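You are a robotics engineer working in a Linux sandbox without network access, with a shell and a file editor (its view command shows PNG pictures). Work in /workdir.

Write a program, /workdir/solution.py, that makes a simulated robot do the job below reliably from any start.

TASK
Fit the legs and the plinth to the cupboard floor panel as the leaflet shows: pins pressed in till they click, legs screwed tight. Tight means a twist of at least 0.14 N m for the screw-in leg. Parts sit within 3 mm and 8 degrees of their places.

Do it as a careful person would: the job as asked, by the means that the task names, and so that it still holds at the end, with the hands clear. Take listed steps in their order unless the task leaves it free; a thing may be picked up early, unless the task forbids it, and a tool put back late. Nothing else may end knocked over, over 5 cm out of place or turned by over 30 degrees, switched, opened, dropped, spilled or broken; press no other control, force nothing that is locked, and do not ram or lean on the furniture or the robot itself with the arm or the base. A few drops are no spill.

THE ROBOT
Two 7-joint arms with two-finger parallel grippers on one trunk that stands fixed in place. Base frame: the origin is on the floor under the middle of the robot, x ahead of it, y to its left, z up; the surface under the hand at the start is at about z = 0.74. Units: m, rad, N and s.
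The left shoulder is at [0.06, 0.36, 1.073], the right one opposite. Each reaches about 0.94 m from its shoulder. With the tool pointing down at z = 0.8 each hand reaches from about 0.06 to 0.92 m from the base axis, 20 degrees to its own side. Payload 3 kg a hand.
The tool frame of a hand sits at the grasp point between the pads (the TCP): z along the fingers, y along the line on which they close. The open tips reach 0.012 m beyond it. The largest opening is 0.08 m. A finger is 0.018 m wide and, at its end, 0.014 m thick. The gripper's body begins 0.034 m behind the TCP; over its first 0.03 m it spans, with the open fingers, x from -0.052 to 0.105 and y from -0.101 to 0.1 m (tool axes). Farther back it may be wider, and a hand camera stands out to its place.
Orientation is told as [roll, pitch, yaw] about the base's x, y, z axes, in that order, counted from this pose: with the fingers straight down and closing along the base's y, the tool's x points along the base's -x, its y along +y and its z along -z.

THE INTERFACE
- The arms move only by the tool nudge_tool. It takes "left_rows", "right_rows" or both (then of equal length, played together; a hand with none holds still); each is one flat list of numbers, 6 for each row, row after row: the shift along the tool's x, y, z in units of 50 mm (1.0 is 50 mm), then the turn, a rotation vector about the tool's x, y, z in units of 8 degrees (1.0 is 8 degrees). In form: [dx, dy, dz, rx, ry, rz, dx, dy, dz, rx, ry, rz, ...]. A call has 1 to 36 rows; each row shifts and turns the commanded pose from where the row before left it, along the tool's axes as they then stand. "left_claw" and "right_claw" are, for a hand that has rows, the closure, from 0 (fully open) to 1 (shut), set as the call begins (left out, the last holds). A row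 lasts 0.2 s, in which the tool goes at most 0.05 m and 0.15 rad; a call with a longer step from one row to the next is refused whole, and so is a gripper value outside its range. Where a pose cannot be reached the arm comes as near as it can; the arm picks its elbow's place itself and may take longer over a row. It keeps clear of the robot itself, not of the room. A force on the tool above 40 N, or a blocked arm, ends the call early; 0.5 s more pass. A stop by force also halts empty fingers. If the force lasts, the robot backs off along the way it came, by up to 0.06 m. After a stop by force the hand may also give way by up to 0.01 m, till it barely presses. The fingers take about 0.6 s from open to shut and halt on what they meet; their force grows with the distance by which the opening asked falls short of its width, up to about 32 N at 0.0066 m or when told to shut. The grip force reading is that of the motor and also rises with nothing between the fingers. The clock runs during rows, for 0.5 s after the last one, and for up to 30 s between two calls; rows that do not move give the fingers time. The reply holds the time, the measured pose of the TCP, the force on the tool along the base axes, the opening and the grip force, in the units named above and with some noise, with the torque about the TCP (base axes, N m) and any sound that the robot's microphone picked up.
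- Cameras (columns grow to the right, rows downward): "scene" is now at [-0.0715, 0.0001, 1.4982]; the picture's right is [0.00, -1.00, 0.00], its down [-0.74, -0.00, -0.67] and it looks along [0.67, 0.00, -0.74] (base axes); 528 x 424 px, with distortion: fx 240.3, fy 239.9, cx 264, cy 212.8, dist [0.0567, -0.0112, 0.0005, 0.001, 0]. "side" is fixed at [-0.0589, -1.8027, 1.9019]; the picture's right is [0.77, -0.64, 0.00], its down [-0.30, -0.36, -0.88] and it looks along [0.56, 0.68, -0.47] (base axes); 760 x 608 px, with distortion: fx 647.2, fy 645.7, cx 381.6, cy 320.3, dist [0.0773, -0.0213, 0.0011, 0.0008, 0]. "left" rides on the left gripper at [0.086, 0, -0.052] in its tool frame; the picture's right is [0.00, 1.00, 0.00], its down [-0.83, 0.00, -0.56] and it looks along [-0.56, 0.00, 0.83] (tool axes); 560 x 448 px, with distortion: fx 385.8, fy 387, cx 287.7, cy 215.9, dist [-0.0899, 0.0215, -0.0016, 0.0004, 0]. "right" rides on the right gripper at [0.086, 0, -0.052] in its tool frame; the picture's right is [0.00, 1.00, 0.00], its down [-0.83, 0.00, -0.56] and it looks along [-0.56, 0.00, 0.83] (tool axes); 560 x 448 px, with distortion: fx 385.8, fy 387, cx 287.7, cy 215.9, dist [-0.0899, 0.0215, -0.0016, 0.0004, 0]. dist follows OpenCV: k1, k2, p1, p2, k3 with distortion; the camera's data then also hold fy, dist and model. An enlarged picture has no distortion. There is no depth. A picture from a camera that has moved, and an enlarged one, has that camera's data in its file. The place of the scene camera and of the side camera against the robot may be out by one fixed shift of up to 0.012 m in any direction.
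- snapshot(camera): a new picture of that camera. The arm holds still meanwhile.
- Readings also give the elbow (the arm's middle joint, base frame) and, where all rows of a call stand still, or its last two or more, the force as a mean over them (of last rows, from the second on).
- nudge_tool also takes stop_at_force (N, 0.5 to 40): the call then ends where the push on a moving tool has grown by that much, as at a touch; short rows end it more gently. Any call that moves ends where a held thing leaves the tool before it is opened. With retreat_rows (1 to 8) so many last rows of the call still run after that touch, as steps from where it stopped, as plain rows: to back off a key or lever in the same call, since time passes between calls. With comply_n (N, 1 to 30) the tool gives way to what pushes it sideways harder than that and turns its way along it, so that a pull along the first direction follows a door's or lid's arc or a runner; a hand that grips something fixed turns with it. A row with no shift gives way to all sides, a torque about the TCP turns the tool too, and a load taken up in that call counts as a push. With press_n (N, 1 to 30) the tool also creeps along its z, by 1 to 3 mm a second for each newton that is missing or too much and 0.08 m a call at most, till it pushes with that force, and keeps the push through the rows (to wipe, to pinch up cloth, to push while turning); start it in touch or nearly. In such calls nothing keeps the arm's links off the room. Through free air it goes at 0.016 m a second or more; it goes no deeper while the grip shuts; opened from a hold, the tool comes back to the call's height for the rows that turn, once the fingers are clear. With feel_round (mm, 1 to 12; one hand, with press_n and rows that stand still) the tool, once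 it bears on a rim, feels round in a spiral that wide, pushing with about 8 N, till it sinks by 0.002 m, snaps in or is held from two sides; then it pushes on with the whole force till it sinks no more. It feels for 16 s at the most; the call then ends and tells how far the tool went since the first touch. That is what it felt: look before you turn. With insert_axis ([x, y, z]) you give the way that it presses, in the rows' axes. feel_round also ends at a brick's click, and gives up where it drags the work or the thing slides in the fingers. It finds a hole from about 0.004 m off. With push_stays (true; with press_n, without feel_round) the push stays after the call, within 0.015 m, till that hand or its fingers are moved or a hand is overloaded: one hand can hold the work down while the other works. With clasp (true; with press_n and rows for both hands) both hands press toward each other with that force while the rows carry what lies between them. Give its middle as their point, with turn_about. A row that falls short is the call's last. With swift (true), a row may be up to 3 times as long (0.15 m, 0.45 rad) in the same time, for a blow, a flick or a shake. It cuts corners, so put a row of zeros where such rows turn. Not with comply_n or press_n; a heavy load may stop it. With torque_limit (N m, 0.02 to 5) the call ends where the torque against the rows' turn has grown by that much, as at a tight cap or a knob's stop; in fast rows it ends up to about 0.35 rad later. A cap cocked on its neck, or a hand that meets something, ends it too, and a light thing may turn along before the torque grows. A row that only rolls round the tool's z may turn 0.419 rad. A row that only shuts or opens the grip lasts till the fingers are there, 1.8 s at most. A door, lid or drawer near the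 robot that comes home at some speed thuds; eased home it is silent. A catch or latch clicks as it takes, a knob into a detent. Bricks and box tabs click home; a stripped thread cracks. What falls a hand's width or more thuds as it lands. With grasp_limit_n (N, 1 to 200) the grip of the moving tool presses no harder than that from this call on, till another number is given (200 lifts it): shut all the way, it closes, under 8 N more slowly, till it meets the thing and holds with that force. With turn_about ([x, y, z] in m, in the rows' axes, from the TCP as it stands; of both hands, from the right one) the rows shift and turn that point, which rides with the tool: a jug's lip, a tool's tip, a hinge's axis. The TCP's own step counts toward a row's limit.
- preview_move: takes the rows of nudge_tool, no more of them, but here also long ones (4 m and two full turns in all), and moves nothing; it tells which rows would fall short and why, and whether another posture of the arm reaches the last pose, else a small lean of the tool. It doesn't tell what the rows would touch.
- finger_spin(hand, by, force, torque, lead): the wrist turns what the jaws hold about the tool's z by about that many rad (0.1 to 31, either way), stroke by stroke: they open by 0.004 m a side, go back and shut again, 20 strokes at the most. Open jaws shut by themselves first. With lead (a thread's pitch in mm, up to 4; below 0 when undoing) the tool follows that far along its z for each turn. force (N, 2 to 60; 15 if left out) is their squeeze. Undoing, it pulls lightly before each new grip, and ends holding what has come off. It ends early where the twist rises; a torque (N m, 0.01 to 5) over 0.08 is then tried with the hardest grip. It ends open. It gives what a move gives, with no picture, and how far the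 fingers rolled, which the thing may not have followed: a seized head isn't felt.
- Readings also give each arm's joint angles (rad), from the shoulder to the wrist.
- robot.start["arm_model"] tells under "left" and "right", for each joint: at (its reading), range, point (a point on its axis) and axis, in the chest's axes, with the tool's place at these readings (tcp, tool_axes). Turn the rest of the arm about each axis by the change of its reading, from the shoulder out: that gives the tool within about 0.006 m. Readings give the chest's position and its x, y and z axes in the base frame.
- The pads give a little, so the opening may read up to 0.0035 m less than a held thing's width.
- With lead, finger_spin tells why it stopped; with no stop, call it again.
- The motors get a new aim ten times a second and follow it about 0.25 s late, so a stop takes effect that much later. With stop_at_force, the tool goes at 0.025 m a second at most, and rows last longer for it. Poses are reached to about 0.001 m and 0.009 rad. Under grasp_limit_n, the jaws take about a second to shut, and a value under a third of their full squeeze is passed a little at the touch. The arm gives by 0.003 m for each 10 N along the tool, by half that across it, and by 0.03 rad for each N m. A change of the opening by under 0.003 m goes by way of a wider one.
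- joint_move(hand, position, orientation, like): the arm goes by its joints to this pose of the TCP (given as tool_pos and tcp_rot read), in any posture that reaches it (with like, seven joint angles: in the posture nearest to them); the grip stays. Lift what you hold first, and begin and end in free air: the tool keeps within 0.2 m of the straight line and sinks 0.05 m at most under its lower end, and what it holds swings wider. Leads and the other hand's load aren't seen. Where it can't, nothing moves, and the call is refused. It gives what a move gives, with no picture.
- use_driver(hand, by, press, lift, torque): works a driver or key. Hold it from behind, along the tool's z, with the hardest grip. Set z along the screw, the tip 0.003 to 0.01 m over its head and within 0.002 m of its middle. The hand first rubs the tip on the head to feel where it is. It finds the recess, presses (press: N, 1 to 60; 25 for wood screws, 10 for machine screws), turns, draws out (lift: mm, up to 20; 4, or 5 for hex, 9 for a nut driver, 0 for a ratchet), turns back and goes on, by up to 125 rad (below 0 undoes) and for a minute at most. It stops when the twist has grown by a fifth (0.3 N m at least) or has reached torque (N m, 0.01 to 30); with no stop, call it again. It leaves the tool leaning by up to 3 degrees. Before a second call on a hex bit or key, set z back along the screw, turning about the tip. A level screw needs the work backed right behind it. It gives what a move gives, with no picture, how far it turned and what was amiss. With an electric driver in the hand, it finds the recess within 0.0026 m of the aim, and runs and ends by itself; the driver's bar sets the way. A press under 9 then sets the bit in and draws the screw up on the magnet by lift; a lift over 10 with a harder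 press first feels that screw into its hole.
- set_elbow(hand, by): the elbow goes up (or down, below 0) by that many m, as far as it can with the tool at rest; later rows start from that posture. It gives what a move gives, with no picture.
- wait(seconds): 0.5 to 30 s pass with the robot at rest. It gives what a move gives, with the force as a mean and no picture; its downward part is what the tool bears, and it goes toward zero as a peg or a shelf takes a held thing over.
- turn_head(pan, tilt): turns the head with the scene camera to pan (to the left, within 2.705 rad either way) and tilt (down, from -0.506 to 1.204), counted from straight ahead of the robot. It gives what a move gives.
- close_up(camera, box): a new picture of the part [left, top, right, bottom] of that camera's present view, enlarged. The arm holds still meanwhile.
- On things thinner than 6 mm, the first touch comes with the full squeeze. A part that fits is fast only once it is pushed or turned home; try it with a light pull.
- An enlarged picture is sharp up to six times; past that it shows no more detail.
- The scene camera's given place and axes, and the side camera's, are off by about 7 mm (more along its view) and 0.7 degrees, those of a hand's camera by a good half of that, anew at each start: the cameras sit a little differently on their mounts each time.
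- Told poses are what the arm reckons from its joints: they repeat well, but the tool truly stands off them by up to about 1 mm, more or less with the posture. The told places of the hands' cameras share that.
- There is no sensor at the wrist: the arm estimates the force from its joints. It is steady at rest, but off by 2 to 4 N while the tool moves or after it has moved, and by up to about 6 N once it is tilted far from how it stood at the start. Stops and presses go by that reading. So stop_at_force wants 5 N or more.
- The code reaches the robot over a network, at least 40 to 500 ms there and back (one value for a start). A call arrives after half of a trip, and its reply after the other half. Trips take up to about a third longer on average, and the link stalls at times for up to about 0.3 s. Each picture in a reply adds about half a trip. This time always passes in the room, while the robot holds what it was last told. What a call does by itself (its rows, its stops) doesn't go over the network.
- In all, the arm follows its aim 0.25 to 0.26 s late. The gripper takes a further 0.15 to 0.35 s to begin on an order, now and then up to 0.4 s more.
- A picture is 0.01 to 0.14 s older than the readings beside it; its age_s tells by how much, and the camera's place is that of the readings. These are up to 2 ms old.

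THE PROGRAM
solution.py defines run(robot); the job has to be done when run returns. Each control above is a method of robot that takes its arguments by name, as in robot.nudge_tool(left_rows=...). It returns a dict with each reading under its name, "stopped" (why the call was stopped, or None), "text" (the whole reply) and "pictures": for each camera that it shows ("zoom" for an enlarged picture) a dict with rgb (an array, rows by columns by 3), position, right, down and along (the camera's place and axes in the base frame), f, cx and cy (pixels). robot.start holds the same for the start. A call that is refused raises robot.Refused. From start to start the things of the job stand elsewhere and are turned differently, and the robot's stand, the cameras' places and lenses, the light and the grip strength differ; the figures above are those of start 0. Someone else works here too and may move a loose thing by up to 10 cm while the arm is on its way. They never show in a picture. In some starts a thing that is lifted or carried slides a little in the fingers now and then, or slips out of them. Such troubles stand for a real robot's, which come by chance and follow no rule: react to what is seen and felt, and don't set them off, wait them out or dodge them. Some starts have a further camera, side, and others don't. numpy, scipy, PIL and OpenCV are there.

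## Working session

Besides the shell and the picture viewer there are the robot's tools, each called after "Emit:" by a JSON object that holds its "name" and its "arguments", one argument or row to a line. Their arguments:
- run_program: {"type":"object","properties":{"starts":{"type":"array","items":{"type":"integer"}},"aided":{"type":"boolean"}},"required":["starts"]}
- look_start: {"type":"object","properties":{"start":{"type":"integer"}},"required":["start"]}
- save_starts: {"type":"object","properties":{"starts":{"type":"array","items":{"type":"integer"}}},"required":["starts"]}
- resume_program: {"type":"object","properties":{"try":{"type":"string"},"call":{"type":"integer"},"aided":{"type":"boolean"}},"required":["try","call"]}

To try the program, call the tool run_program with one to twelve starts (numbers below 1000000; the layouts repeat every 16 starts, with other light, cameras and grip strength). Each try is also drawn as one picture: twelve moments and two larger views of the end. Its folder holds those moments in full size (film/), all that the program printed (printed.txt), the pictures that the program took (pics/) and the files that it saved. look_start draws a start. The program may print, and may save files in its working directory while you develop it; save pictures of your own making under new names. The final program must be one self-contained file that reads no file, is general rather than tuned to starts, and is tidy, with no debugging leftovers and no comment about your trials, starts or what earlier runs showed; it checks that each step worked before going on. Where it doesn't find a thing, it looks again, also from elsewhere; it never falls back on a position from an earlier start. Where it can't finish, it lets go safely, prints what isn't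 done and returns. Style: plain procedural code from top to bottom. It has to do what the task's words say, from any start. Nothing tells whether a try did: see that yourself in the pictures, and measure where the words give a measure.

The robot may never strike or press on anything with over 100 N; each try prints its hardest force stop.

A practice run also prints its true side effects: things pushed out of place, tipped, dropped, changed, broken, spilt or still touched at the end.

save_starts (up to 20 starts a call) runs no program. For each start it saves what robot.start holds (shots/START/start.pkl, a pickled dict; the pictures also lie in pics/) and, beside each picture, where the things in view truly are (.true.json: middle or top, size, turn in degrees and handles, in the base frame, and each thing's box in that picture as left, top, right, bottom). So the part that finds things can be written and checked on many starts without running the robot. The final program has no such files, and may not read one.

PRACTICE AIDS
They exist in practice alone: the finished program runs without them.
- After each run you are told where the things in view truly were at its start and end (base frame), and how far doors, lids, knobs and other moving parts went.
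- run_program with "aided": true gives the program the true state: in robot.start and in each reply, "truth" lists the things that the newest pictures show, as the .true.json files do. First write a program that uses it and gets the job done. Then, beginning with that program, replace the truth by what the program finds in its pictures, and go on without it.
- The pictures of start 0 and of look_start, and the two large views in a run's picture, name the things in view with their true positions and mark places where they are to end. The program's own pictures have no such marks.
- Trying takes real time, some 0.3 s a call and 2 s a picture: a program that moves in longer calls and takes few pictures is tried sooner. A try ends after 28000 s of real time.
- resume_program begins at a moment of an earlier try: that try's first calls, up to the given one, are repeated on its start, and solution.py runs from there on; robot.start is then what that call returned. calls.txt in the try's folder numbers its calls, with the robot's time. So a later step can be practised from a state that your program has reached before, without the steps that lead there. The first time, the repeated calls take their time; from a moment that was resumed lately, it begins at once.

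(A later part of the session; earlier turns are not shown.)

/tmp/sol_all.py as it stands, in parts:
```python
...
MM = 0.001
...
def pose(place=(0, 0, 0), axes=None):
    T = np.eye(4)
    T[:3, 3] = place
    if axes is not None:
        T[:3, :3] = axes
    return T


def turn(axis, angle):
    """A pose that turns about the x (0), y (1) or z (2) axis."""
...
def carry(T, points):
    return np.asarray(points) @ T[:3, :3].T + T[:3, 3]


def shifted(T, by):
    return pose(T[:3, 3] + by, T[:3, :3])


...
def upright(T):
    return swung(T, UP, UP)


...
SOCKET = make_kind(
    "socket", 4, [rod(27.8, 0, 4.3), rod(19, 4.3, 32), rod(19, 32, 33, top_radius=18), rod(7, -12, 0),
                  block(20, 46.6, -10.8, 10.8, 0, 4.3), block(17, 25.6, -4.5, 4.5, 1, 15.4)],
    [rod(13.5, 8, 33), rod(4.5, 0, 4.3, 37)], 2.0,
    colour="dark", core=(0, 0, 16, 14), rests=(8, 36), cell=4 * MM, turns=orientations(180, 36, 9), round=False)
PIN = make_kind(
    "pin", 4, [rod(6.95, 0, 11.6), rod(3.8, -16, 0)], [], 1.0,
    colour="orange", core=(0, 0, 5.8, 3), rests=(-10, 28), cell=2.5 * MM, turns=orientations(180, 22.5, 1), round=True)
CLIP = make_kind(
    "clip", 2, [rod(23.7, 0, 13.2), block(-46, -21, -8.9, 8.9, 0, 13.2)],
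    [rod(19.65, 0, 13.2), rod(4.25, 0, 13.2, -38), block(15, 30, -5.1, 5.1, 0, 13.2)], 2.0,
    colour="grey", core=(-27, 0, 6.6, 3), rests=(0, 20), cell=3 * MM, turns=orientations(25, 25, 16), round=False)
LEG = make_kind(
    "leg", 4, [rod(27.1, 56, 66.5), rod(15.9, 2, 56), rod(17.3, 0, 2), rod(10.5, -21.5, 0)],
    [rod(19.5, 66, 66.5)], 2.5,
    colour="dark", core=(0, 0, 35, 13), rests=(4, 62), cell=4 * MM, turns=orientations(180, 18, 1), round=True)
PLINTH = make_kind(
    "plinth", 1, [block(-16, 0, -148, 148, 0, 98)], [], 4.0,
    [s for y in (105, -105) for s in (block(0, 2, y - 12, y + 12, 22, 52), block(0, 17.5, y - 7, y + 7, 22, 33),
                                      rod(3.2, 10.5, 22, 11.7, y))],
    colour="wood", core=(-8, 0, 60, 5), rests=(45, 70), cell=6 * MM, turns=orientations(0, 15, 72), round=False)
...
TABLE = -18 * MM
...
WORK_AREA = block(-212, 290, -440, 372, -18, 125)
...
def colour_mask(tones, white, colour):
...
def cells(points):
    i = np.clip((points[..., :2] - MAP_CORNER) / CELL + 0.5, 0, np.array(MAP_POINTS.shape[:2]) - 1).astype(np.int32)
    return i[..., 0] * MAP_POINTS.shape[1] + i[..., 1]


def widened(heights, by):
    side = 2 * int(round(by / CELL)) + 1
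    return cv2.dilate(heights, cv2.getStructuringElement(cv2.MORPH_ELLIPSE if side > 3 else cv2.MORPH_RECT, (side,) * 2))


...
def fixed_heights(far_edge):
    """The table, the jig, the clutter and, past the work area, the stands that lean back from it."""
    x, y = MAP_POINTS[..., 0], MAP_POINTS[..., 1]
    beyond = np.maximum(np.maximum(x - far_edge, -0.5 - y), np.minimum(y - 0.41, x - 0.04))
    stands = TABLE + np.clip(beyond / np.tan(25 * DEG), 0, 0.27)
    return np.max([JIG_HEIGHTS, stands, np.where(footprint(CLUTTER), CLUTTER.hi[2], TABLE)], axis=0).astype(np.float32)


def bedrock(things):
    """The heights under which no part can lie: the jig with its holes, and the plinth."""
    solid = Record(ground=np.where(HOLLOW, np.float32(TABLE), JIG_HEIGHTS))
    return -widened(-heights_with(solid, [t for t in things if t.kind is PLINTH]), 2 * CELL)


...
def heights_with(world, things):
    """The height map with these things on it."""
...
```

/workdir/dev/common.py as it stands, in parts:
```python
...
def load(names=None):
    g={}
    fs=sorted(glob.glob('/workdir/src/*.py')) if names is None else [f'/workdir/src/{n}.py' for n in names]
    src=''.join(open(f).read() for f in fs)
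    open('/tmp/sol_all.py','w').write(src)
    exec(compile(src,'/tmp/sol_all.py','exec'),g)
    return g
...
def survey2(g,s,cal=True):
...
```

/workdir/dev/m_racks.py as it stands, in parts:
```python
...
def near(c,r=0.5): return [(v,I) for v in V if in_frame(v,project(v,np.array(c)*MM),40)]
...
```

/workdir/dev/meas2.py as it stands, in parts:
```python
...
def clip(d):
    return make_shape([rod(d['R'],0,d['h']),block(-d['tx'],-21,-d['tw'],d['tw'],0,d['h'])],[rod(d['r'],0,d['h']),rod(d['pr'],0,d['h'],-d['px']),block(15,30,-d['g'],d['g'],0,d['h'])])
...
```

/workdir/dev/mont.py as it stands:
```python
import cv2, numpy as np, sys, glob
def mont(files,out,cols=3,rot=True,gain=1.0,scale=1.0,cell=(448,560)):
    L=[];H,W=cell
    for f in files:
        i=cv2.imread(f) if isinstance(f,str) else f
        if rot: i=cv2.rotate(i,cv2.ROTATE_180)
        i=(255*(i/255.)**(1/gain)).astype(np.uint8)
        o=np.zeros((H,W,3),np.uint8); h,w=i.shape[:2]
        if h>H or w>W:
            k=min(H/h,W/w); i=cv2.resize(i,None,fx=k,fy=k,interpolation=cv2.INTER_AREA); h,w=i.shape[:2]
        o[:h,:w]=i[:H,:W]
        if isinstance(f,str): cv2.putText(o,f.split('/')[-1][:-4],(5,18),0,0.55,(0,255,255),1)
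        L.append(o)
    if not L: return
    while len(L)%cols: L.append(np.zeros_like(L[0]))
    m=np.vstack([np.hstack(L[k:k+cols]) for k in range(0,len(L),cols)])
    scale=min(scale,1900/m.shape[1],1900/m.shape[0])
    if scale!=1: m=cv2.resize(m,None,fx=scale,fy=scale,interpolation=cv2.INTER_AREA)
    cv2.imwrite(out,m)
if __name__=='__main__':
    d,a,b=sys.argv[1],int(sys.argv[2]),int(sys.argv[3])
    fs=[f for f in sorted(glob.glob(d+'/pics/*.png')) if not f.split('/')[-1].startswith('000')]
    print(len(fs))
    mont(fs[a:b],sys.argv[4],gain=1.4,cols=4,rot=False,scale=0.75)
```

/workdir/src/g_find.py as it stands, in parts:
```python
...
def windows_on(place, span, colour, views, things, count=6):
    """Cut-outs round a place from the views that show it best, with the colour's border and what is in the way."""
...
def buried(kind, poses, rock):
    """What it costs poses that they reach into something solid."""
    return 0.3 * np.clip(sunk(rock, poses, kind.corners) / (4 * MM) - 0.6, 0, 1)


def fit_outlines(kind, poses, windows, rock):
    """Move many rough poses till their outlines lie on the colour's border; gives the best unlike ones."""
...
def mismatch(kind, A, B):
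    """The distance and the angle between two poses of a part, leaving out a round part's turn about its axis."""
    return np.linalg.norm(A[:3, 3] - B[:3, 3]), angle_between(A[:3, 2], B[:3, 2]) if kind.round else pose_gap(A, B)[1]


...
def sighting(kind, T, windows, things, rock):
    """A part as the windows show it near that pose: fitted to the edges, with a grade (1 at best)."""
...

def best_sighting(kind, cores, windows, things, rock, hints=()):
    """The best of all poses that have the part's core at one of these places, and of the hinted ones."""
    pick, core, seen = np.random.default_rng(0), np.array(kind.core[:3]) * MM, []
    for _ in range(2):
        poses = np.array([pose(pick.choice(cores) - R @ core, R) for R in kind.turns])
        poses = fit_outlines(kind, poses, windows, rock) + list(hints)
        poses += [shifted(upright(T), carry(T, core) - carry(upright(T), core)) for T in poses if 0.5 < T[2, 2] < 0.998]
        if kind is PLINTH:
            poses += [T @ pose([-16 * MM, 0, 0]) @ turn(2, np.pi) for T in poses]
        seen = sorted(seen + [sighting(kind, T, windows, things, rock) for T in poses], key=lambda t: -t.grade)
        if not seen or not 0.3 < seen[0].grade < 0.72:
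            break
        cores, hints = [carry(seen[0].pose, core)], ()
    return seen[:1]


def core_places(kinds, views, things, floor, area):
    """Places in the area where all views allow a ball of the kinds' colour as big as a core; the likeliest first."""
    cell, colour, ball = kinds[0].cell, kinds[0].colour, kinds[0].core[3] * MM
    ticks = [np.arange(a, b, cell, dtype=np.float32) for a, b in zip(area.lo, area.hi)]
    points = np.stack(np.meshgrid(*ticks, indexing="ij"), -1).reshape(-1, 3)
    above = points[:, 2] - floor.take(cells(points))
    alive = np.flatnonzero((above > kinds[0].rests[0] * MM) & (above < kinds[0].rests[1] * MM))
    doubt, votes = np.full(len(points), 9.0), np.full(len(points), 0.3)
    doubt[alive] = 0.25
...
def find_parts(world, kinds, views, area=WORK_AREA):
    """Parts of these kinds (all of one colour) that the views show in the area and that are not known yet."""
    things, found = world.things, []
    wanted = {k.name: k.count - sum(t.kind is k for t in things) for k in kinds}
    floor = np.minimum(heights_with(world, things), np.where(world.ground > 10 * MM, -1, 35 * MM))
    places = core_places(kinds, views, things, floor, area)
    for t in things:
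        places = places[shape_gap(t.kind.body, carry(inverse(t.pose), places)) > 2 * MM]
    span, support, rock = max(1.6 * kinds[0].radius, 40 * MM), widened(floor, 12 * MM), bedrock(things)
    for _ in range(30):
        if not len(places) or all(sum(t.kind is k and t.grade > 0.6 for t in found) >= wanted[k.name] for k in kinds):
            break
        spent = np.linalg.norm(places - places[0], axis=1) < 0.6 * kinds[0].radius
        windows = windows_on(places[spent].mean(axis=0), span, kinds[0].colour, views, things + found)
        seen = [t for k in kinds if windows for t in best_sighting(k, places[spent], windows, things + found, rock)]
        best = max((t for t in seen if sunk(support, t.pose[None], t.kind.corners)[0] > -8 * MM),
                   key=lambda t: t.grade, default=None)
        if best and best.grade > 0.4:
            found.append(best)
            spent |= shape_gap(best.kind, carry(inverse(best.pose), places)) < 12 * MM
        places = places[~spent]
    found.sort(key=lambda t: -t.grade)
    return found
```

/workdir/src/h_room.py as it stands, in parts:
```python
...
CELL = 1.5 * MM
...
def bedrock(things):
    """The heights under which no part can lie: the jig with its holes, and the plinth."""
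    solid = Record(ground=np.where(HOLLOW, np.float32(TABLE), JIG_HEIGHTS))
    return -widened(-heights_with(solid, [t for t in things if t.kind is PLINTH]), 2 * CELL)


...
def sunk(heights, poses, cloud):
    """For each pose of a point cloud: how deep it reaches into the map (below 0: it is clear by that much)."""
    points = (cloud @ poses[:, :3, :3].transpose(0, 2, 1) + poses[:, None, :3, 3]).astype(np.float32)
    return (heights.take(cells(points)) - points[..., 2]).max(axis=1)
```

View /workdir/v/a.png

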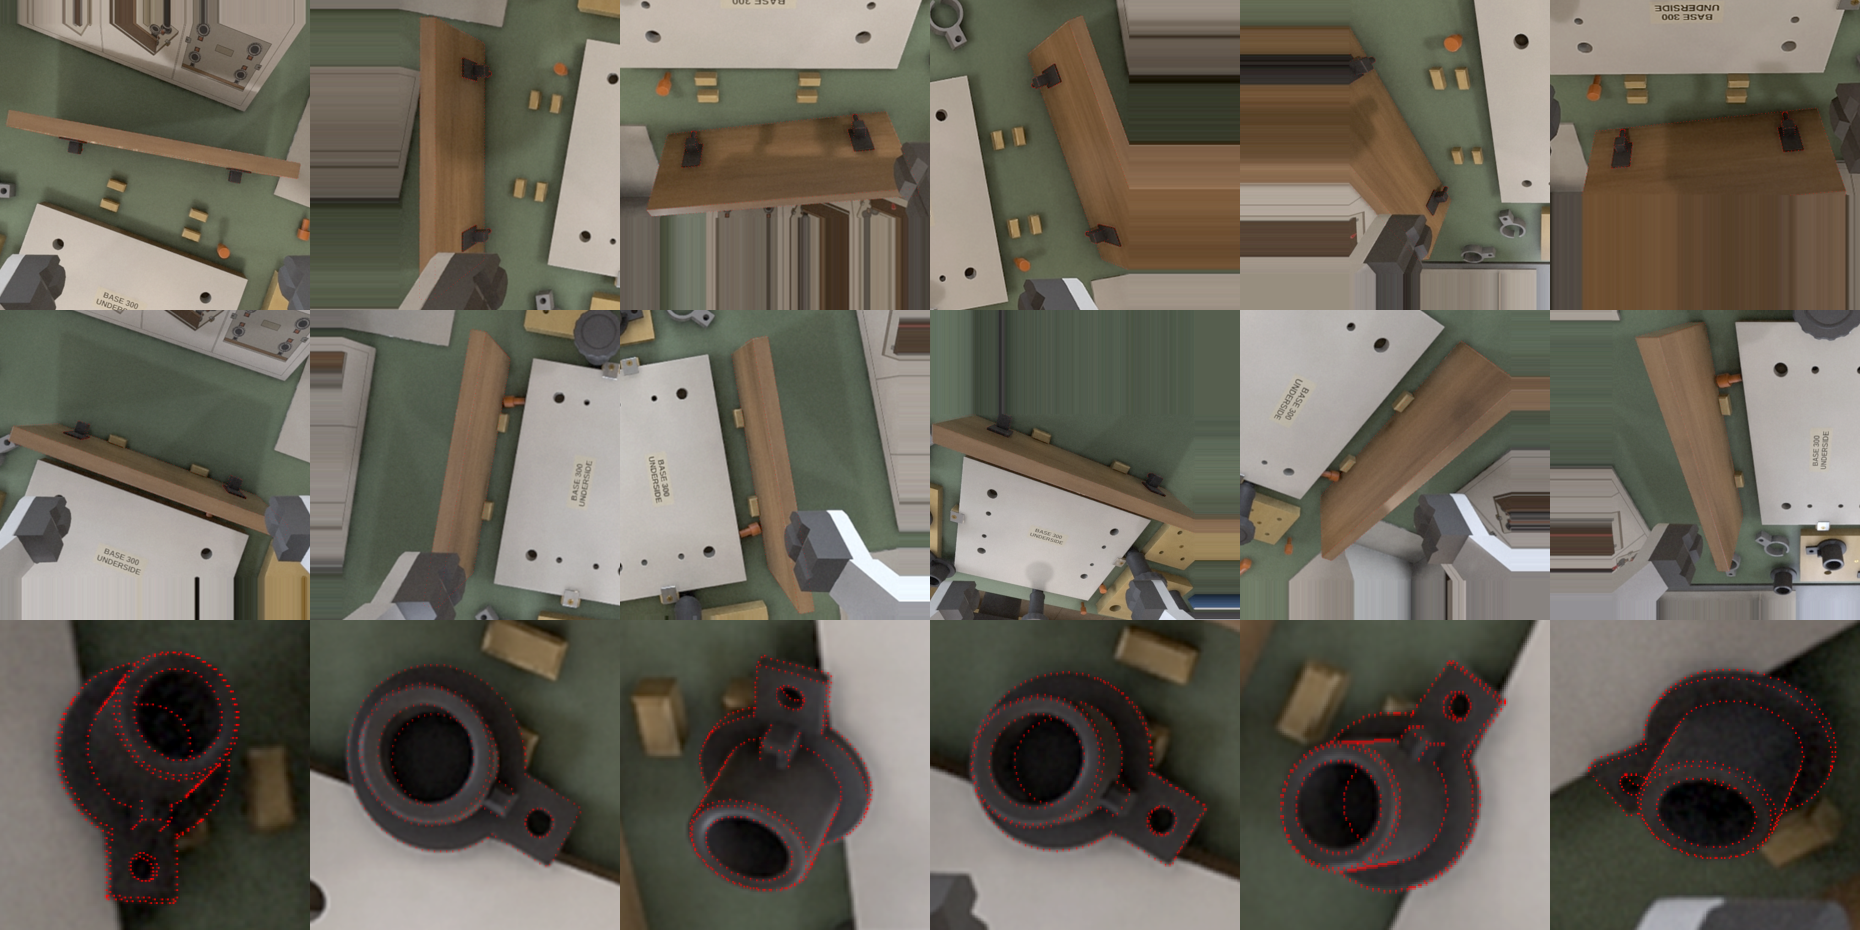

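```bash
cd /workdir/dev; export OMP_NUM_THREADS=1 OPENBLAS_NUM_THREADS=1
python - <<'E'
p='/workdir/src/g_find.py';s=open(p).read()
i=s.index('def best_sighting');j=s.index('def core_places')
s=s[:i]+'''def best_sighting(kind, cores, views, things, rock, hints=()):
    """The best of all poses that have the part's core at one of these places, and of the hinted ones."""
    pick, core, best = np.random.default_rng(0), np.array(kind.core[:3]) * MM, []
    for _ in range(3):
        windows = windows_on(np.mean(cores, axis=0), max(1.6 * kind.radius, 40 * MM), kind.colour, views, things)
        if not windows:
            break
        poses = np.array([pose(pick.choice(cores) - R @ core, R) for R in kind.turns])
        poses = fit_outlines(kind, poses, windows, rock) + list(hints)
        poses += [shifted(upright(T), carry(T, core) - carry(upright(T), core)) for T in poses if 0.5 < T[2, 2] < 0.998]
        if kind is PLINTH:
            poses += [T @ pose([-16 * MM, 0, 0]) @ turn(2, np.pi) for T in poses]
        before = best
        best = sorted((sighting(kind, T, windows, things, rock) for T in poses), key=lambda t: -t.grade)[:1]
        if not best or not 0.3 < best[0].grade < kind.plain_grade or (before and best[0].grade < before[0].grade + 0.02):
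            break
        cores, hints = [carry(best[0].pose, core)], [best[0].pose]
    return best


'''+s[j:]
s=s.replace("""        windows = windows_on(places[spent].mean(axis=0), span, kinds[0].colour, views, things + found)
        seen = [t for k in kinds if windows for t in best_sighting(k, places[spent], windows, things + found, rock)]
""","""        seen = [t for k in kinds for t in best_sighting(k, places[spent], views, things + found, rock)]
""")
s=s.replace("    span, support, rock = max(1.6 * kinds[0].radius, 40 * MM), widened(floor, 12 * MM), bedrock(things)","    support, rock = widened(floor, 12 * MM), bedrock(things)")
s=s.replace("kind.plain_grade","(1 if kind is PLINTH else 0.75)")
open(p,'w').write(s)
E
cat > /tmp/c6.py <<'E'
import sys;sys.path.insert(0,'/workdir/dev')
from common import *
g=load();globals().update(g)
K={k.name:k for k in (SOCKET,PIN,CLIP,LEG,PLINTH)}
s=21
arms,views=survey2(g,s);th,edge=pickle.load(open(f'/workdir/dev/w/things{s}.pkl','rb'))
world=Record(things=[],ground=fixed_heights(edge));print(edge[::40])
floor = np.minimum(heights_with(world, []), np.where(world.ground > 10 * MM, -1, 35 * MM))
P=core_places([PLINTH],views,[],floor,WORK_AREA);print(len(P),np.round(P[:300:15]*1000))
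E
python /tmp/c6.py;python t_det.py 21 27 31 29 -v
```

```text
[0.255  0.255  0.255  0.255  0.255  0.255  0.255  0.471  0.456  0.3195 0.3195 0.3225 0.324  0.3255 0.327  0.327  0.255  0.255  0.255 ]
3732 [[ 214.  106.   36.]
 [ 238.  -38.   36.]
 [ 208.  148.   36.]
 [ 220.   88.   42.]
 [ 226.   28.   36.]
 [-116.  274.   60.]
 [ 232.   28.   36.]
 [ -92.  280.   54.]
 [-110.  286.   54.]
 [ 220.   46.   36.]
 [ 226.   76.   42.]
 [ 226.    4.   36.]
 [ 202.  154.   42.]
 [ 208.  112.   42.]
 [ -56. -290.   72.]
 [ 244.  -44.   36.]
 [-122.  274.   60.]
 [ 208.  100.   36.]
 [ -80. -290.   72.]
 [ -74.  280.   60.]]
21 plinth 13s 1/1 min0.40 next0.00 !(209,-43,0 t7/0 y-4 o0.62 e0.20 a0.56 s0.66 d63)
   leg 12s 4/4 min0.67 next0.00 (-164,-109,2 t0/0 y25 o0.88 e0.39 a0.95 s0.96 d1) (14,-316,3 t0/0 y-43 o0.91 e0.27 a0.99 s1.00 d1) (-131,-305,7 t0/0 y-2 o0.66 e0.27 a0.99 s0.52 d1) (-69,-167,6 t40/40 y-58 o0.85 e0.09 a0.97 s0.99 d2)
   socket 12s 4/4 min0.78 next0.00 (-126,217,-1 t0/0 y-4 o0.75 e0.61 a0.96 s0.94 d1) (-151,107,-4 t18/18 y136 o0.86 e0.58 a0.97 s1.00 d1) (-162,1,-4 t27/27 y48 o0.90 e0.64 a0.81 s1.00 d1) (-185,323,-5 t26/27 y77 o0.74 e0.64 a0.92 s0.67 d1)
   clip 5s 2/2 min0.85 next0.00 (91,236,-17 t0/0 y106 o0.87 e0.78 a0.97 s1.00 d1) (180,331,-17 t0/0 y10 o0.82 e0.71 a0.90 s0.96 d1)
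   pin 5s 4/4 min0.63 next0.00 (12,-191,-1 t0/0 y-27 o0.74 e0.55 a0.95 s1.00 d1) (104,-301,-1 t0/0 y-5 o0.76 e0.45 a0.97 s0.95 d2) (129,-104,-1 t0/0 y4 o0.80 e0.40 a0.98 s1.00 d1) (190,-205,-10 t92/91 y-86 o0.54 e0.27 a0.96 s0.94 d2)
27 plinth 4s 1/1 min0.88 next0.00 (186,100,-17 t0/0 y179 o0.66 e0.55 a0.99 s0.67 d0)
   leg 14s 4/4 min0.76 next0.00 (83,-323,3 t0/0 y9 o0.88 e0.34 a0.99 s0.95 d0) (-131,-218,7 t0/0 y2 o0.76 e0.43 a0.96 s0.94 d0) (-41,-304,8 t0/0 y31 o0.75 e0.41 a0.96 s0.87 d0) (-131,-304,7 t0/0 y16 o0.71 e0.40 a0.99 s0.65 d0)
   socket 14s 3/4 min0.75 next0.00 (-18,217,-1 t0/0 y6 o0.76 e0.52 a0.96 s1.00 d0) (119,74,-2 t9/10 y-100 o0.89 e0.49 a0.86 s0.99 d1) (-18,304,-1 t1/0 y-2 o0.64 e0.51 a0.93 s0.97 d1)
   clip 5s 2/2 min0.79 next0.00 (98,183,-17 t0/0 y-143 o0.88 e0.64 a0.92 s1.00 d1) (206,298,-17 t2/0 y-78 o0.77 e0.55 a0.90 s0.81 d1)
   pin 6s 4/4 min0.70 next0.00 (127,-116,-1 t1/0 y-3 o0.79 e0.40 a0.97 s1.00 d0) (-173,-137,-1 t1/0 y8 o0.74 e0.22 a0.97 s1.00 d1) (-174,-70,-1 t2/0 y-6 o0.73 e0.23 a0.97 s1.00 d1) (153,-248,-1 t2/0 y-31 o0.67 e0.31 a0.94 s1.00 d0)
31 plinth 4s 1/1 min0.87 next0.00 (154,0,-18 t0/0 y0 o0.73 e0.51 a0.98 s0.87 d1)
   leg 15s 4/4 min0.71 next0.00 (-41,-304,7 t0/0 y28 o0.70 e0.38 a0.95 s0.76 d0) (20,-171,3 t1/0 y11 o0.73 e0.36 a0.94 s0.88 d0) (-120,-357,1 t0/0 y-27 o0.69 e0.32 a0.97 s0.52 d1) (-153,-31,3 t0/0 y-69 o0.81 e0.45 a0.77 s0.99 d0)
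   socket 15s 4/4 min0.79 next0.00 (-18,217,-1 t0/0 y6 o0.83 e0.59 a0.96 s1.00 d0) (-134,173,0 t3/2 y39 o0.83 e0.55 a0.93 s1.00 d0) (73,317,-6 t1/0 y70 o0.84 e0.50 a0.92 s1.00 d0) (-126,304,-1 t1/0 y4 o0.70 e0.56 a0.94 s0.91 d1)
   clip 5s 2/2 min0.79 next0.00 (82,225,-17 t0/0 y134 o0.90 e0.76 a0.98 s1.00 d1) (184,275,-17 t0/0 y-88 o0.71 e0.66 a0.87 s0.92 d1)
   pin 6s 4/4 min0.64 next0.00 (-81,-158,-2 t0/0 y-29 o0.68 e0.53 a0.94 s0.96 d0) (-172,-154,-1 t1/0 y-3 o0.65 e0.36 a0.97 s1.00 d0) (148,-280,-1 t0/0 y19 o0.56 e0.31 a0.95 s1.00 d0) (121,-91,-10 t89/91 y100 o0.50 e0.47 a0.88 s0.97 d1)
29 plinth 3s 1/1 min0.77 next0.00 (154,1,-15 t2/0 y0 o0.59 e0.32 a0.97 s0.80 d4)
   leg 13s 4/4 min0.67 next0.00 (99,-323,3 t1/0 y15 o0.75 e0.36 a0.99 s0.77 d1) (-54,-171,2 t0/0 y-24 o0.81 e0.34 a0.95 s0.97 d1) (-131,-304,7 t0/0 y-26 o0.64 e0.36 a0.95 s0.58 d1) (-167,-95,3 t0/0 y5 o0.77 e0.35 a0.76 s0.99 d1)
   socket 13s 4/4 min0.73 next0.00 (61,104,0 t0/0 y-123 o0.80 e0.51 a0.90 s0.99 d1) (99,267,-6 t0/0 y41 o0.76 e0.44 a0.98 s1.00 d1) (-146,154,-4 t26/27 y48 o0.86 e0.43 a0.93 s1.00 d1) (-187,334,-4 t26/27 y-86 o0.76 e0.43 a0.94 s0.88 d1)
   clip 5s 2/2 min0.77 next0.00 (238,252,-17 t0/0 y97 o0.85 e0.53 a0.94 s0.97 d2) (258,90,-17 t0/0 y-73 o0.73 e0.59 a0.87 s0.94 d2)
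   pin 6s 4/4 min0.66 next0.00 (68,-161,-1 t1/0 y37 o0.60 e0.49 a0.89 s0.96 d2) (198,-113,-1 t1/0 y12 o0.69 e0.26 a0.94 s0.92 d2) (-188,-155,-1 t0/0 y8 o0.65 e0.20 a0.94 s1.00 d1) (121,-5,-10 t90/91 y-80 o0.59 e0.38 a0.91 s0.93 d2)
```

```bash
cd /workdir/dev; export OMP_NUM_THREADS=1 OPENBLAS_NUM_THREADS=1
python - <<'E'
p='/workdir/src/g_find.py';s=open(p).read()
s=s.replace("return 0.3 * np.clip(sunk(rock, poses, kind.corners) / (4 * MM) - 0.6, 0, 1)","return 0.3 * np.clip(sunk(rock, poses, kind.skin[::len(kind.skin) // 100]) / (5 * MM) - 0.6, 0, 1)")
s=s.replace("""        spent = np.linalg.norm(places - places[0], axis=1) < 0.6 * kinds[0].radius
        seen = [t for k in kinds for t in best_sighting(k, places[spent], views, things + found, rock)]
""","""        middle, spent = places[0], np.linalg.norm(places - places[0], axis=1) < 0.6 * kinds[0].radius
        for _ in range(4 if kinds[0] is PLINTH else 0):
            middle = places[np.linalg.norm(places - middle, axis=1) < PLINTH.radius].mean(axis=0)
        cores = [middle] if kinds[0] is PLINTH else places[spent]
        seen = [t for k in kinds for t in best_sighting(k, cores, views, things + found, rock)]
""")
s=s.replace("if best and best.grade > 0.4:","if best and best.grade > (0.6 if best.kind is PLINTH else 0.45):")
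open(p,'w').write(s)
p='/workdir/src/h_room.py';s=open(p).read()
s=s.replace("if t.kind is PLINTH]), 2 * CELL)","if t.kind is PLINTH]), 3 * CELL)")
open(p,'w').write(s)
E
(python t_det.py 16 17 18 19 20 21 22 23 > /tmp/o1 2>&1 &) ; python t_det.py 24 25 26 27 28 29 30 31 > /tmp/o2 2>&1; sleep 25; cat /tmp/o1 /tmp/o2
```

```text
16 plinth 2s 1/1 min0.90 next0.00  | leg 17s 4/4 min0.70 next0.00  | socket 17s 4/4 min0.79 next0.00  | clip 7s 2/2 min0.78 next0.00  | pin 7s 4/4 min0.63 next0.00 
17 plinth 2s 1/1 min0.88 next0.00  | leg 17s 4/4 min0.74 next0.00  | socket 17s 4/4 min0.77 next0.00  | clip 6s 2/2 min0.82 next0.00  | pin 7s 4/4 min0.69 next0.00 
18 plinth 10s 0/1 min9.00 next0.00  | leg 12s 4/4 min0.68 next0.00  | socket 12s 4/4 min0.79 next0.00  | clip 7s 2/2 min0.78 next0.00  | pin 7s 4/4 min0.60 next0.00 
19 plinth 3s 1/1 min0.85 next0.00  | leg 15s 4/4 min0.64 next0.00  | socket 15s 4/4 min0.79 next0.00  | clip 5s 2/2 min0.91 next0.00  | pin 8s 4/4 min0.64 next0.00 
20 plinth 3s 1/1 min0.87 next0.00  | leg 16s 4/4 min0.67 next0.00  | socket 16s 4/4 min0.71 next0.00  | clip 11s 2/2 min0.72 next0.00  | pin 7s 4/4 min0.67 next0.00 
21 plinth 3s 1/1 min0.86 next0.00  | leg 14s 4/4 min0.67 next0.00  | socket 14s 4/4 min0.78 next0.00  | clip 5s 2/2 min0.85 next0.00  | pin 6s 4/4 min0.64 next0.00 
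22 plinth 2s 1/1 min0.90 next0.00  | leg 17s 4/4 min0.59 next0.00  | socket 17s 4/4 min0.67 next0.00  | clip 6s 2/2 min0.81 next0.00  | pin 6s 4/4 min0.72 next0.00 
23 plinth 3s 1/1 min0.87 next0.00  | leg 13s 4/4 min0.65 next0.00  | socket 13s 4/4 min0.59 next0.00  | clip 5s 2/2 min0.89 next0.00  | pin 7s 4/4 min0.64 next0.00 
24 plinth 3s 1/1 min0.85 next0.00  | leg 15s 4/4 min0.74 next0.00  | socket 15s 4/4 min0.75 next0.00  | clip 5s 2/2 min0.81 next0.00  | pin 7s 4/4 min0.65 next0.00 
25 plinth 20s 0/1 min9.00 next0.00  | leg 16s 4/4 min0.59 next0.00  | socket 16s 4/4 min0.76 next0.00  | clip 12s 1/2 min0.86 next0.00  | pin 7s 4/4 min0.59 next0.00 
26 plinth 3s 1/1 min0.88 next0.00  | leg 18s 4/4 min0.75 next0.00  | socket 18s 4/4 min0.79 next0.00  | clip 6s 2/2 min0.88 next0.00  | pin 8s 4/4 min0.58 next0.00 
27 plinth 4s 1/1 min0.88 next0.00  | leg 14s 4/4 min0.76 next0.00  | socket 14s 3/4 min0.75 next0.00  | clip 6s 2/2 min0.79 next0.00  | pin 6s 4/4 min0.70 next0.00 
28 plinth 3s 1/1 min0.88 next0.00  | leg 16s 4/4 min0.63 next0.00  | socket 16s 4/4 min0.75 next0.00  | clip 5s 2/2 min0.86 next0.00  | pin 7s 4/4 min0.69 next0.00 
29 plinth 2s 1/1 min0.83 next0.00  | leg 16s 4/4 min0.67 next0.00  | socket 16s 4/4 min0.73 next0.00  | clip 8s 2/2 min0.77 next0.00  | pin 7s 4/4 min0.63 next0.00 
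30 plinth 3s 1/1 min0.88 next0.00  | leg 15s 4/4 min0.72 next0.00  | socket 15s 4/4 min0.74 next0.00  | clip 6s 2/2 min0.85 next0.00  | pin 7s 4/4 min0.70 next0.00 !(209,-80,-1 t1/0 y-4 o0.68 e0.34 a0.93 s1.00 d166)
31 plinth 3s 1/1 min0.87 next0.00  | leg 17s 4/4 min0.71 next0.00  | socket 17s 4/4 min0.79 next0.00  | clip 5s 2/2 min0.79 next0.00  | pin 7s 4/4 min0.64 next0.00 
```

```bash
cd /workdir/dev; export OMP_NUM_THREADS=1 OPENBLAS_NUM_THREADS=1
cat > /tmp/c6.py <<'E'
import sys;sys.path.insert(0,'/workdir/dev')
from common import *
g=load();globals().update(g)
K={k.name:k for k in (SOCKET,PIN,CLIP,LEG,PLINTH)}
ims=[]
for s,name,c in ((18,'plinth',(146,0,42)),(25,'plinth',(146,0,42)),(27,'socket',(-126.5,305,14))):
    kind=K[name];c=np.array(c)*MM
    arms,views=survey2(g,s);th,edge=pickle.load(open(f'/workdir/dev/w/things{s}.pkl','rb'))
    things=[Record(kind=K[n],pose=T) for n,T,gr in th if name!='plinth' and n=='plinth']
    world=Record(things=things,ground=fixed_heights(edge))
    floor = np.minimum(heights_with(world, []), np.where(world.ground > 10 * MM, -1, 35 * MM))
    P=core_places([kind],views,things,floor,WORK_AREA);near=np.flatnonzero(np.linalg.norm(P-c,axis=1)<(0.02 if name=='socket' else 0.15));print(s,len(P),len(near),near[:5],P[near].mean(0))
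    for t in best_sighting(kind,[c],views,things,bedrock(things)):
        print('   ',np.round(t.pose[:3,3]*1000,1),t.pose[:3,2],'g%.2f o%.2f e%.2f a%.2f s%.2f'%(t.grade,t.outline,t.edges,t.alike,t.shown))
    im=np.zeros((580,760,3),np.uint8);im[...,0]=(world.ground-TABLE)*3000
    im.reshape(-1,3)[cells(P),1:]=255;ims.append(ndimage.maximum_filter(im,(3,3,1))[::-1,::-1].copy())
    for v in views:
        if v.tag in ('far',) and name=='plinth' or name=='socket' and v.tag=='nearside-30' and v.arm.hand=='left': ims+=[v.rgb[...,::-1].copy(),np.dstack([colour_mask(v.tones,v.arm.white,kind.colour)*255]*3)]
mont(ims,'/workdir/v/a.png',cols=3,rot=False,gain=1.1,scale=0.7)
E
python /tmp/c6.py
```

```text
18 2564 1171 [0 1 2 3 4] [0.1444 0.0078 0.0399]
    [253.2  44.3  -7.5] [ 0.2589 -0.5114  0.8194] g0.20 o0.63 e0.15 a0.03 s0.51
25 3168 1363 [0 1 2 3 4] [0.1464 0.0011 0.0398]
    [285.3 106.4 -10.7] [ 0.0221 -0.0307  0.9993] g0.29 o0.61 e0.14 a0.08 s0.32
27 775 123 [21 23 25 37 38] [-0.1259  0.3042  0.0167]
    [-126.4  304.3   -1.6] [-0.0027  0.0258  0.9997] g0.73 o0.58 e0.52 a0.92 s0.67
```

View /workdir/v/a.png

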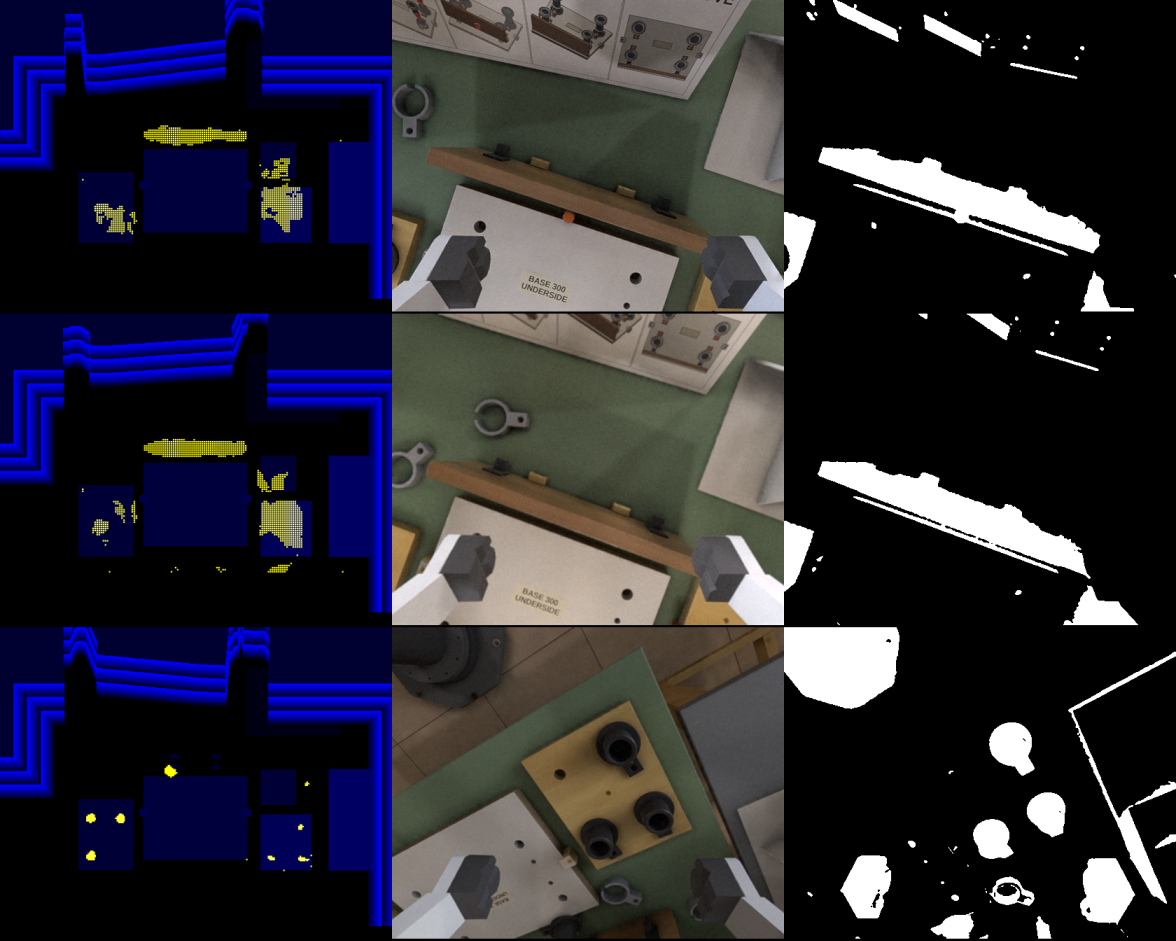

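```bash
cd /workdir/dev; export OMP_NUM_THREADS=1 OPENBLAS_NUM_THREADS=1
python - <<'E'
p='/workdir/src/g_find.py';s=open(p).read()
i=s.index('def best_sighting');j=s.index('def core_places')
s=s[:i]+'''def best_sighting(kind, cores, views, things, rock, hints=()):
    """The best of all poses that have the part's core at one of these places, and of the hinted ones."""
    pick, core, best = np.random.default_rng(0), np.array(kind.core[:3]) * MM, []
    for _ in range(3):
        middle = np.mean(cores, axis=0)
        windows = windows_on(middle, max(1.6 * kind.radius, 40 * MM), kind.colour, views, things)
        if not windows:
            break
        if kind is PLINTH and len(cores) > 2:
            along = np.linalg.svd(cores[:, :2] - middle[:2], full_matrices=False)[2][0]
            hints = [pose(middle) @ turn(2, np.arctan2(along[0], -along[1])) @ pose(-core)]
        starts = [[pose(pick.choice(cores) - R @ core, R) for R in kind.turns], hints,
                  [pose(middle - R @ core, R) for R in kind.turns if R[2, 2] > 0.99]]
        poses = [T for some in starts if len(some) for T in fit_outlines(kind, np.array(some), windows, rock)]
        poses += [shifted(upright(T), carry(T, core) - carry(upright(T), core)) for T in poses if 0.5 < T[2, 2] < 0.998]
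        if kind is PLINTH:
            poses += [T @ pose([-16 * MM, 0, 0]) @ turn(2, np.pi) for T in poses]
        poses = [T for k, T in enumerate(poses)
                 if not any(np.all(np.less(mismatch(kind, T, S), (1 * MM, 0.04))) for S in poses[:k])] + list(hints)
        before = best
        best = sorted((sighting(kind, T, windows, things, rock) for T in poses), key=lambda t: -t.grade)[:1]
        if not best or not 0.3 < best[0].grade < (1 if kind is PLINTH else 0.75) or (before and best[0].grade < before[0].grade + 0.02):
            break
        cores, hints = [carry(best[0].pose, core)], [best[0].pose]
    return best


'''+s[j:]
s=s.replace("""        middle, spent = places[0], np.linalg.norm(places - places[0], axis=1) < 0.6 * kinds[0].radius
        for _ in range(4 if kinds[0] is PLINTH else 0):
            middle = places[np.linalg.norm(places - middle, axis=1) < PLINTH.radius].mean(axis=0)
        cores = [middle] if kinds[0] is PLINTH else places[spent]
""","""        spent = np.linalg.norm(places - places[0], axis=1) < 0.6 * kinds[0].radius
        cores = places[spent]
        for _ in range(4 if kinds[0] is PLINTH else 0):
            cores = places[np.linalg.norm(places - cores.mean(axis=0), axis=1) < PLINTH.radius]
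""")
open(p,'w').write(s)
E
(python t_det.py 16 17 18 19 20 21 22 23 > /tmp/o1 2>&1 &) ; python t_det.py 24 25 26 27 28 29 30 31 > /tmp/o2 2>&1; sleep 25; cat /tmp/o1 /tmp/o2
```

```text
16 plinth 2s 1/1 min0.89 next0.00  | leg 22s 4/4 min0.70 next0.00  | socket 22s 4/4 min0.79 next0.00  | clip 7s 2/2 min0.78 next0.00  | pin 7s 4/4 min0.64 next0.00 
17 plinth 3s 1/1 min0.88 next0.00  | leg 20s 4/4 min0.74 next0.00  | socket 20s 4/4 min0.77 next0.00  | clip 7s 2/2 min0.82 next0.00  | pin 7s 4/4 min0.69 next0.00 
18 plinth 4s 1/1 min0.84 next0.00  | leg 16s 4/4 min0.68 next0.00  | socket 16s 4/4 min0.79 next0.00  | clip 10s 2/2 min0.78 next0.00  | pin 7s 4/4 min0.60 next0.00 
19 plinth 3s 1/1 min0.85 next0.00  | leg 23s 4/4 min0.64 next0.00  | socket 23s 4/4 min0.79 next0.00  | clip 5s 2/2 min0.91 next0.00  | pin 8s 4/4 min0.64 next0.00 
20 plinth 3s 1/1 min0.87 next0.00  | leg 22s 4/4 min0.67 next0.00  | socket 22s 4/4 min0.71 next0.00  | clip 13s 2/2 min0.72 next0.00  | pin 8s 4/4 min0.67 next0.00 
21 plinth 2s 1/1 min0.86 next0.00  | leg 18s 4/4 min0.70 next0.00  | socket 18s 4/4 min0.78 next0.00  | clip 6s 2/2 min0.85 next0.00  | pin 6s 4/4 min0.64 next0.00 
22 plinth 2s 1/1 min0.90 next0.00  | leg 24s 4/4 min0.59 next0.00  | socket 24s 4/4 min0.67 next0.00  | clip 6s 2/2 min0.81 next0.00  | pin 6s 4/4 min0.72 next0.00 
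23 plinth 3s 1/1 min0.87 next0.00  | leg 16s 4/4 min0.65 next0.00  | socket 16s 4/4 min0.59 next0.00  | clip 4s 2/2 min0.89 next0.00  | pin 6s 4/4 min0.64 next0.00 
24 plinth 3s 1/1 min0.85 next0.00  | leg 18s 4/4 min0.74 next0.00  | socket 18s 4/4 min0.75 next0.00  | clip 6s 2/2 min0.81 next0.00  | pin 7s 4/4 min0.65 next0.00 
25 plinth 3s 1/1 min0.84 next0.00  | leg 20s 4/4 min0.59 next0.00  | socket 20s 4/4 min0.76 next0.00  | clip 5s 2/2 min0.82 next0.00  | pin 8s 4/4 min0.59 next0.00 
26 plinth 3s 1/1 min0.88 next0.00  | leg 24s 4/4 min0.75 next0.00  | socket 24s 4/4 min0.79 next0.00  | clip 6s 2/2 min0.88 next0.00  | pin 8s 4/4 min0.58 next0.00 
27 plinth 5s 1/1 min0.88 next0.00  | leg 18s 4/4 min0.76 next0.00  | socket 18s 4/4 min0.73 next0.00  | clip 7s 2/2 min0.79 next0.00  | pin 7s 4/4 min0.70 next0.00 
28 plinth 3s 1/1 min0.88 next0.00  | leg 22s 4/4 min0.63 next0.00  | socket 22s 4/4 min0.75 next0.00  | clip 5s 2/2 min0.86 next0.00  | pin 8s 4/4 min0.69 next0.00 
29 plinth 3s 1/1 min0.83 next0.00  | leg 21s 4/4 min0.67 next0.00  | socket 21s 4/4 min0.73 next0.00  | clip 10s 2/2 min0.77 next0.00  | pin 7s 4/4 min0.63 next0.00 
30 plinth 3s 1/1 min0.88 next0.00  | leg 21s 4/4 min0.72 next0.00  | socket 21s 4/4 min0.74 next0.00  | clip 7s 2/2 min0.85 next0.00  | pin 6s 4/4 min0.70 next0.00 !(209,-80,-1 t1/0 y-4 o0.68 e0.34 a0.93 s1.00 d166)
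31 plinth 2s 1/1 min0.87 next0.00  | leg 20s 4/4 min0.71 next0.00  | socket 20s 4/4 min0.79 next0.00  | clip 5s 2/2 min0.79 next0.00  | pin 6s 4/4 min0.64 next0.00 
```

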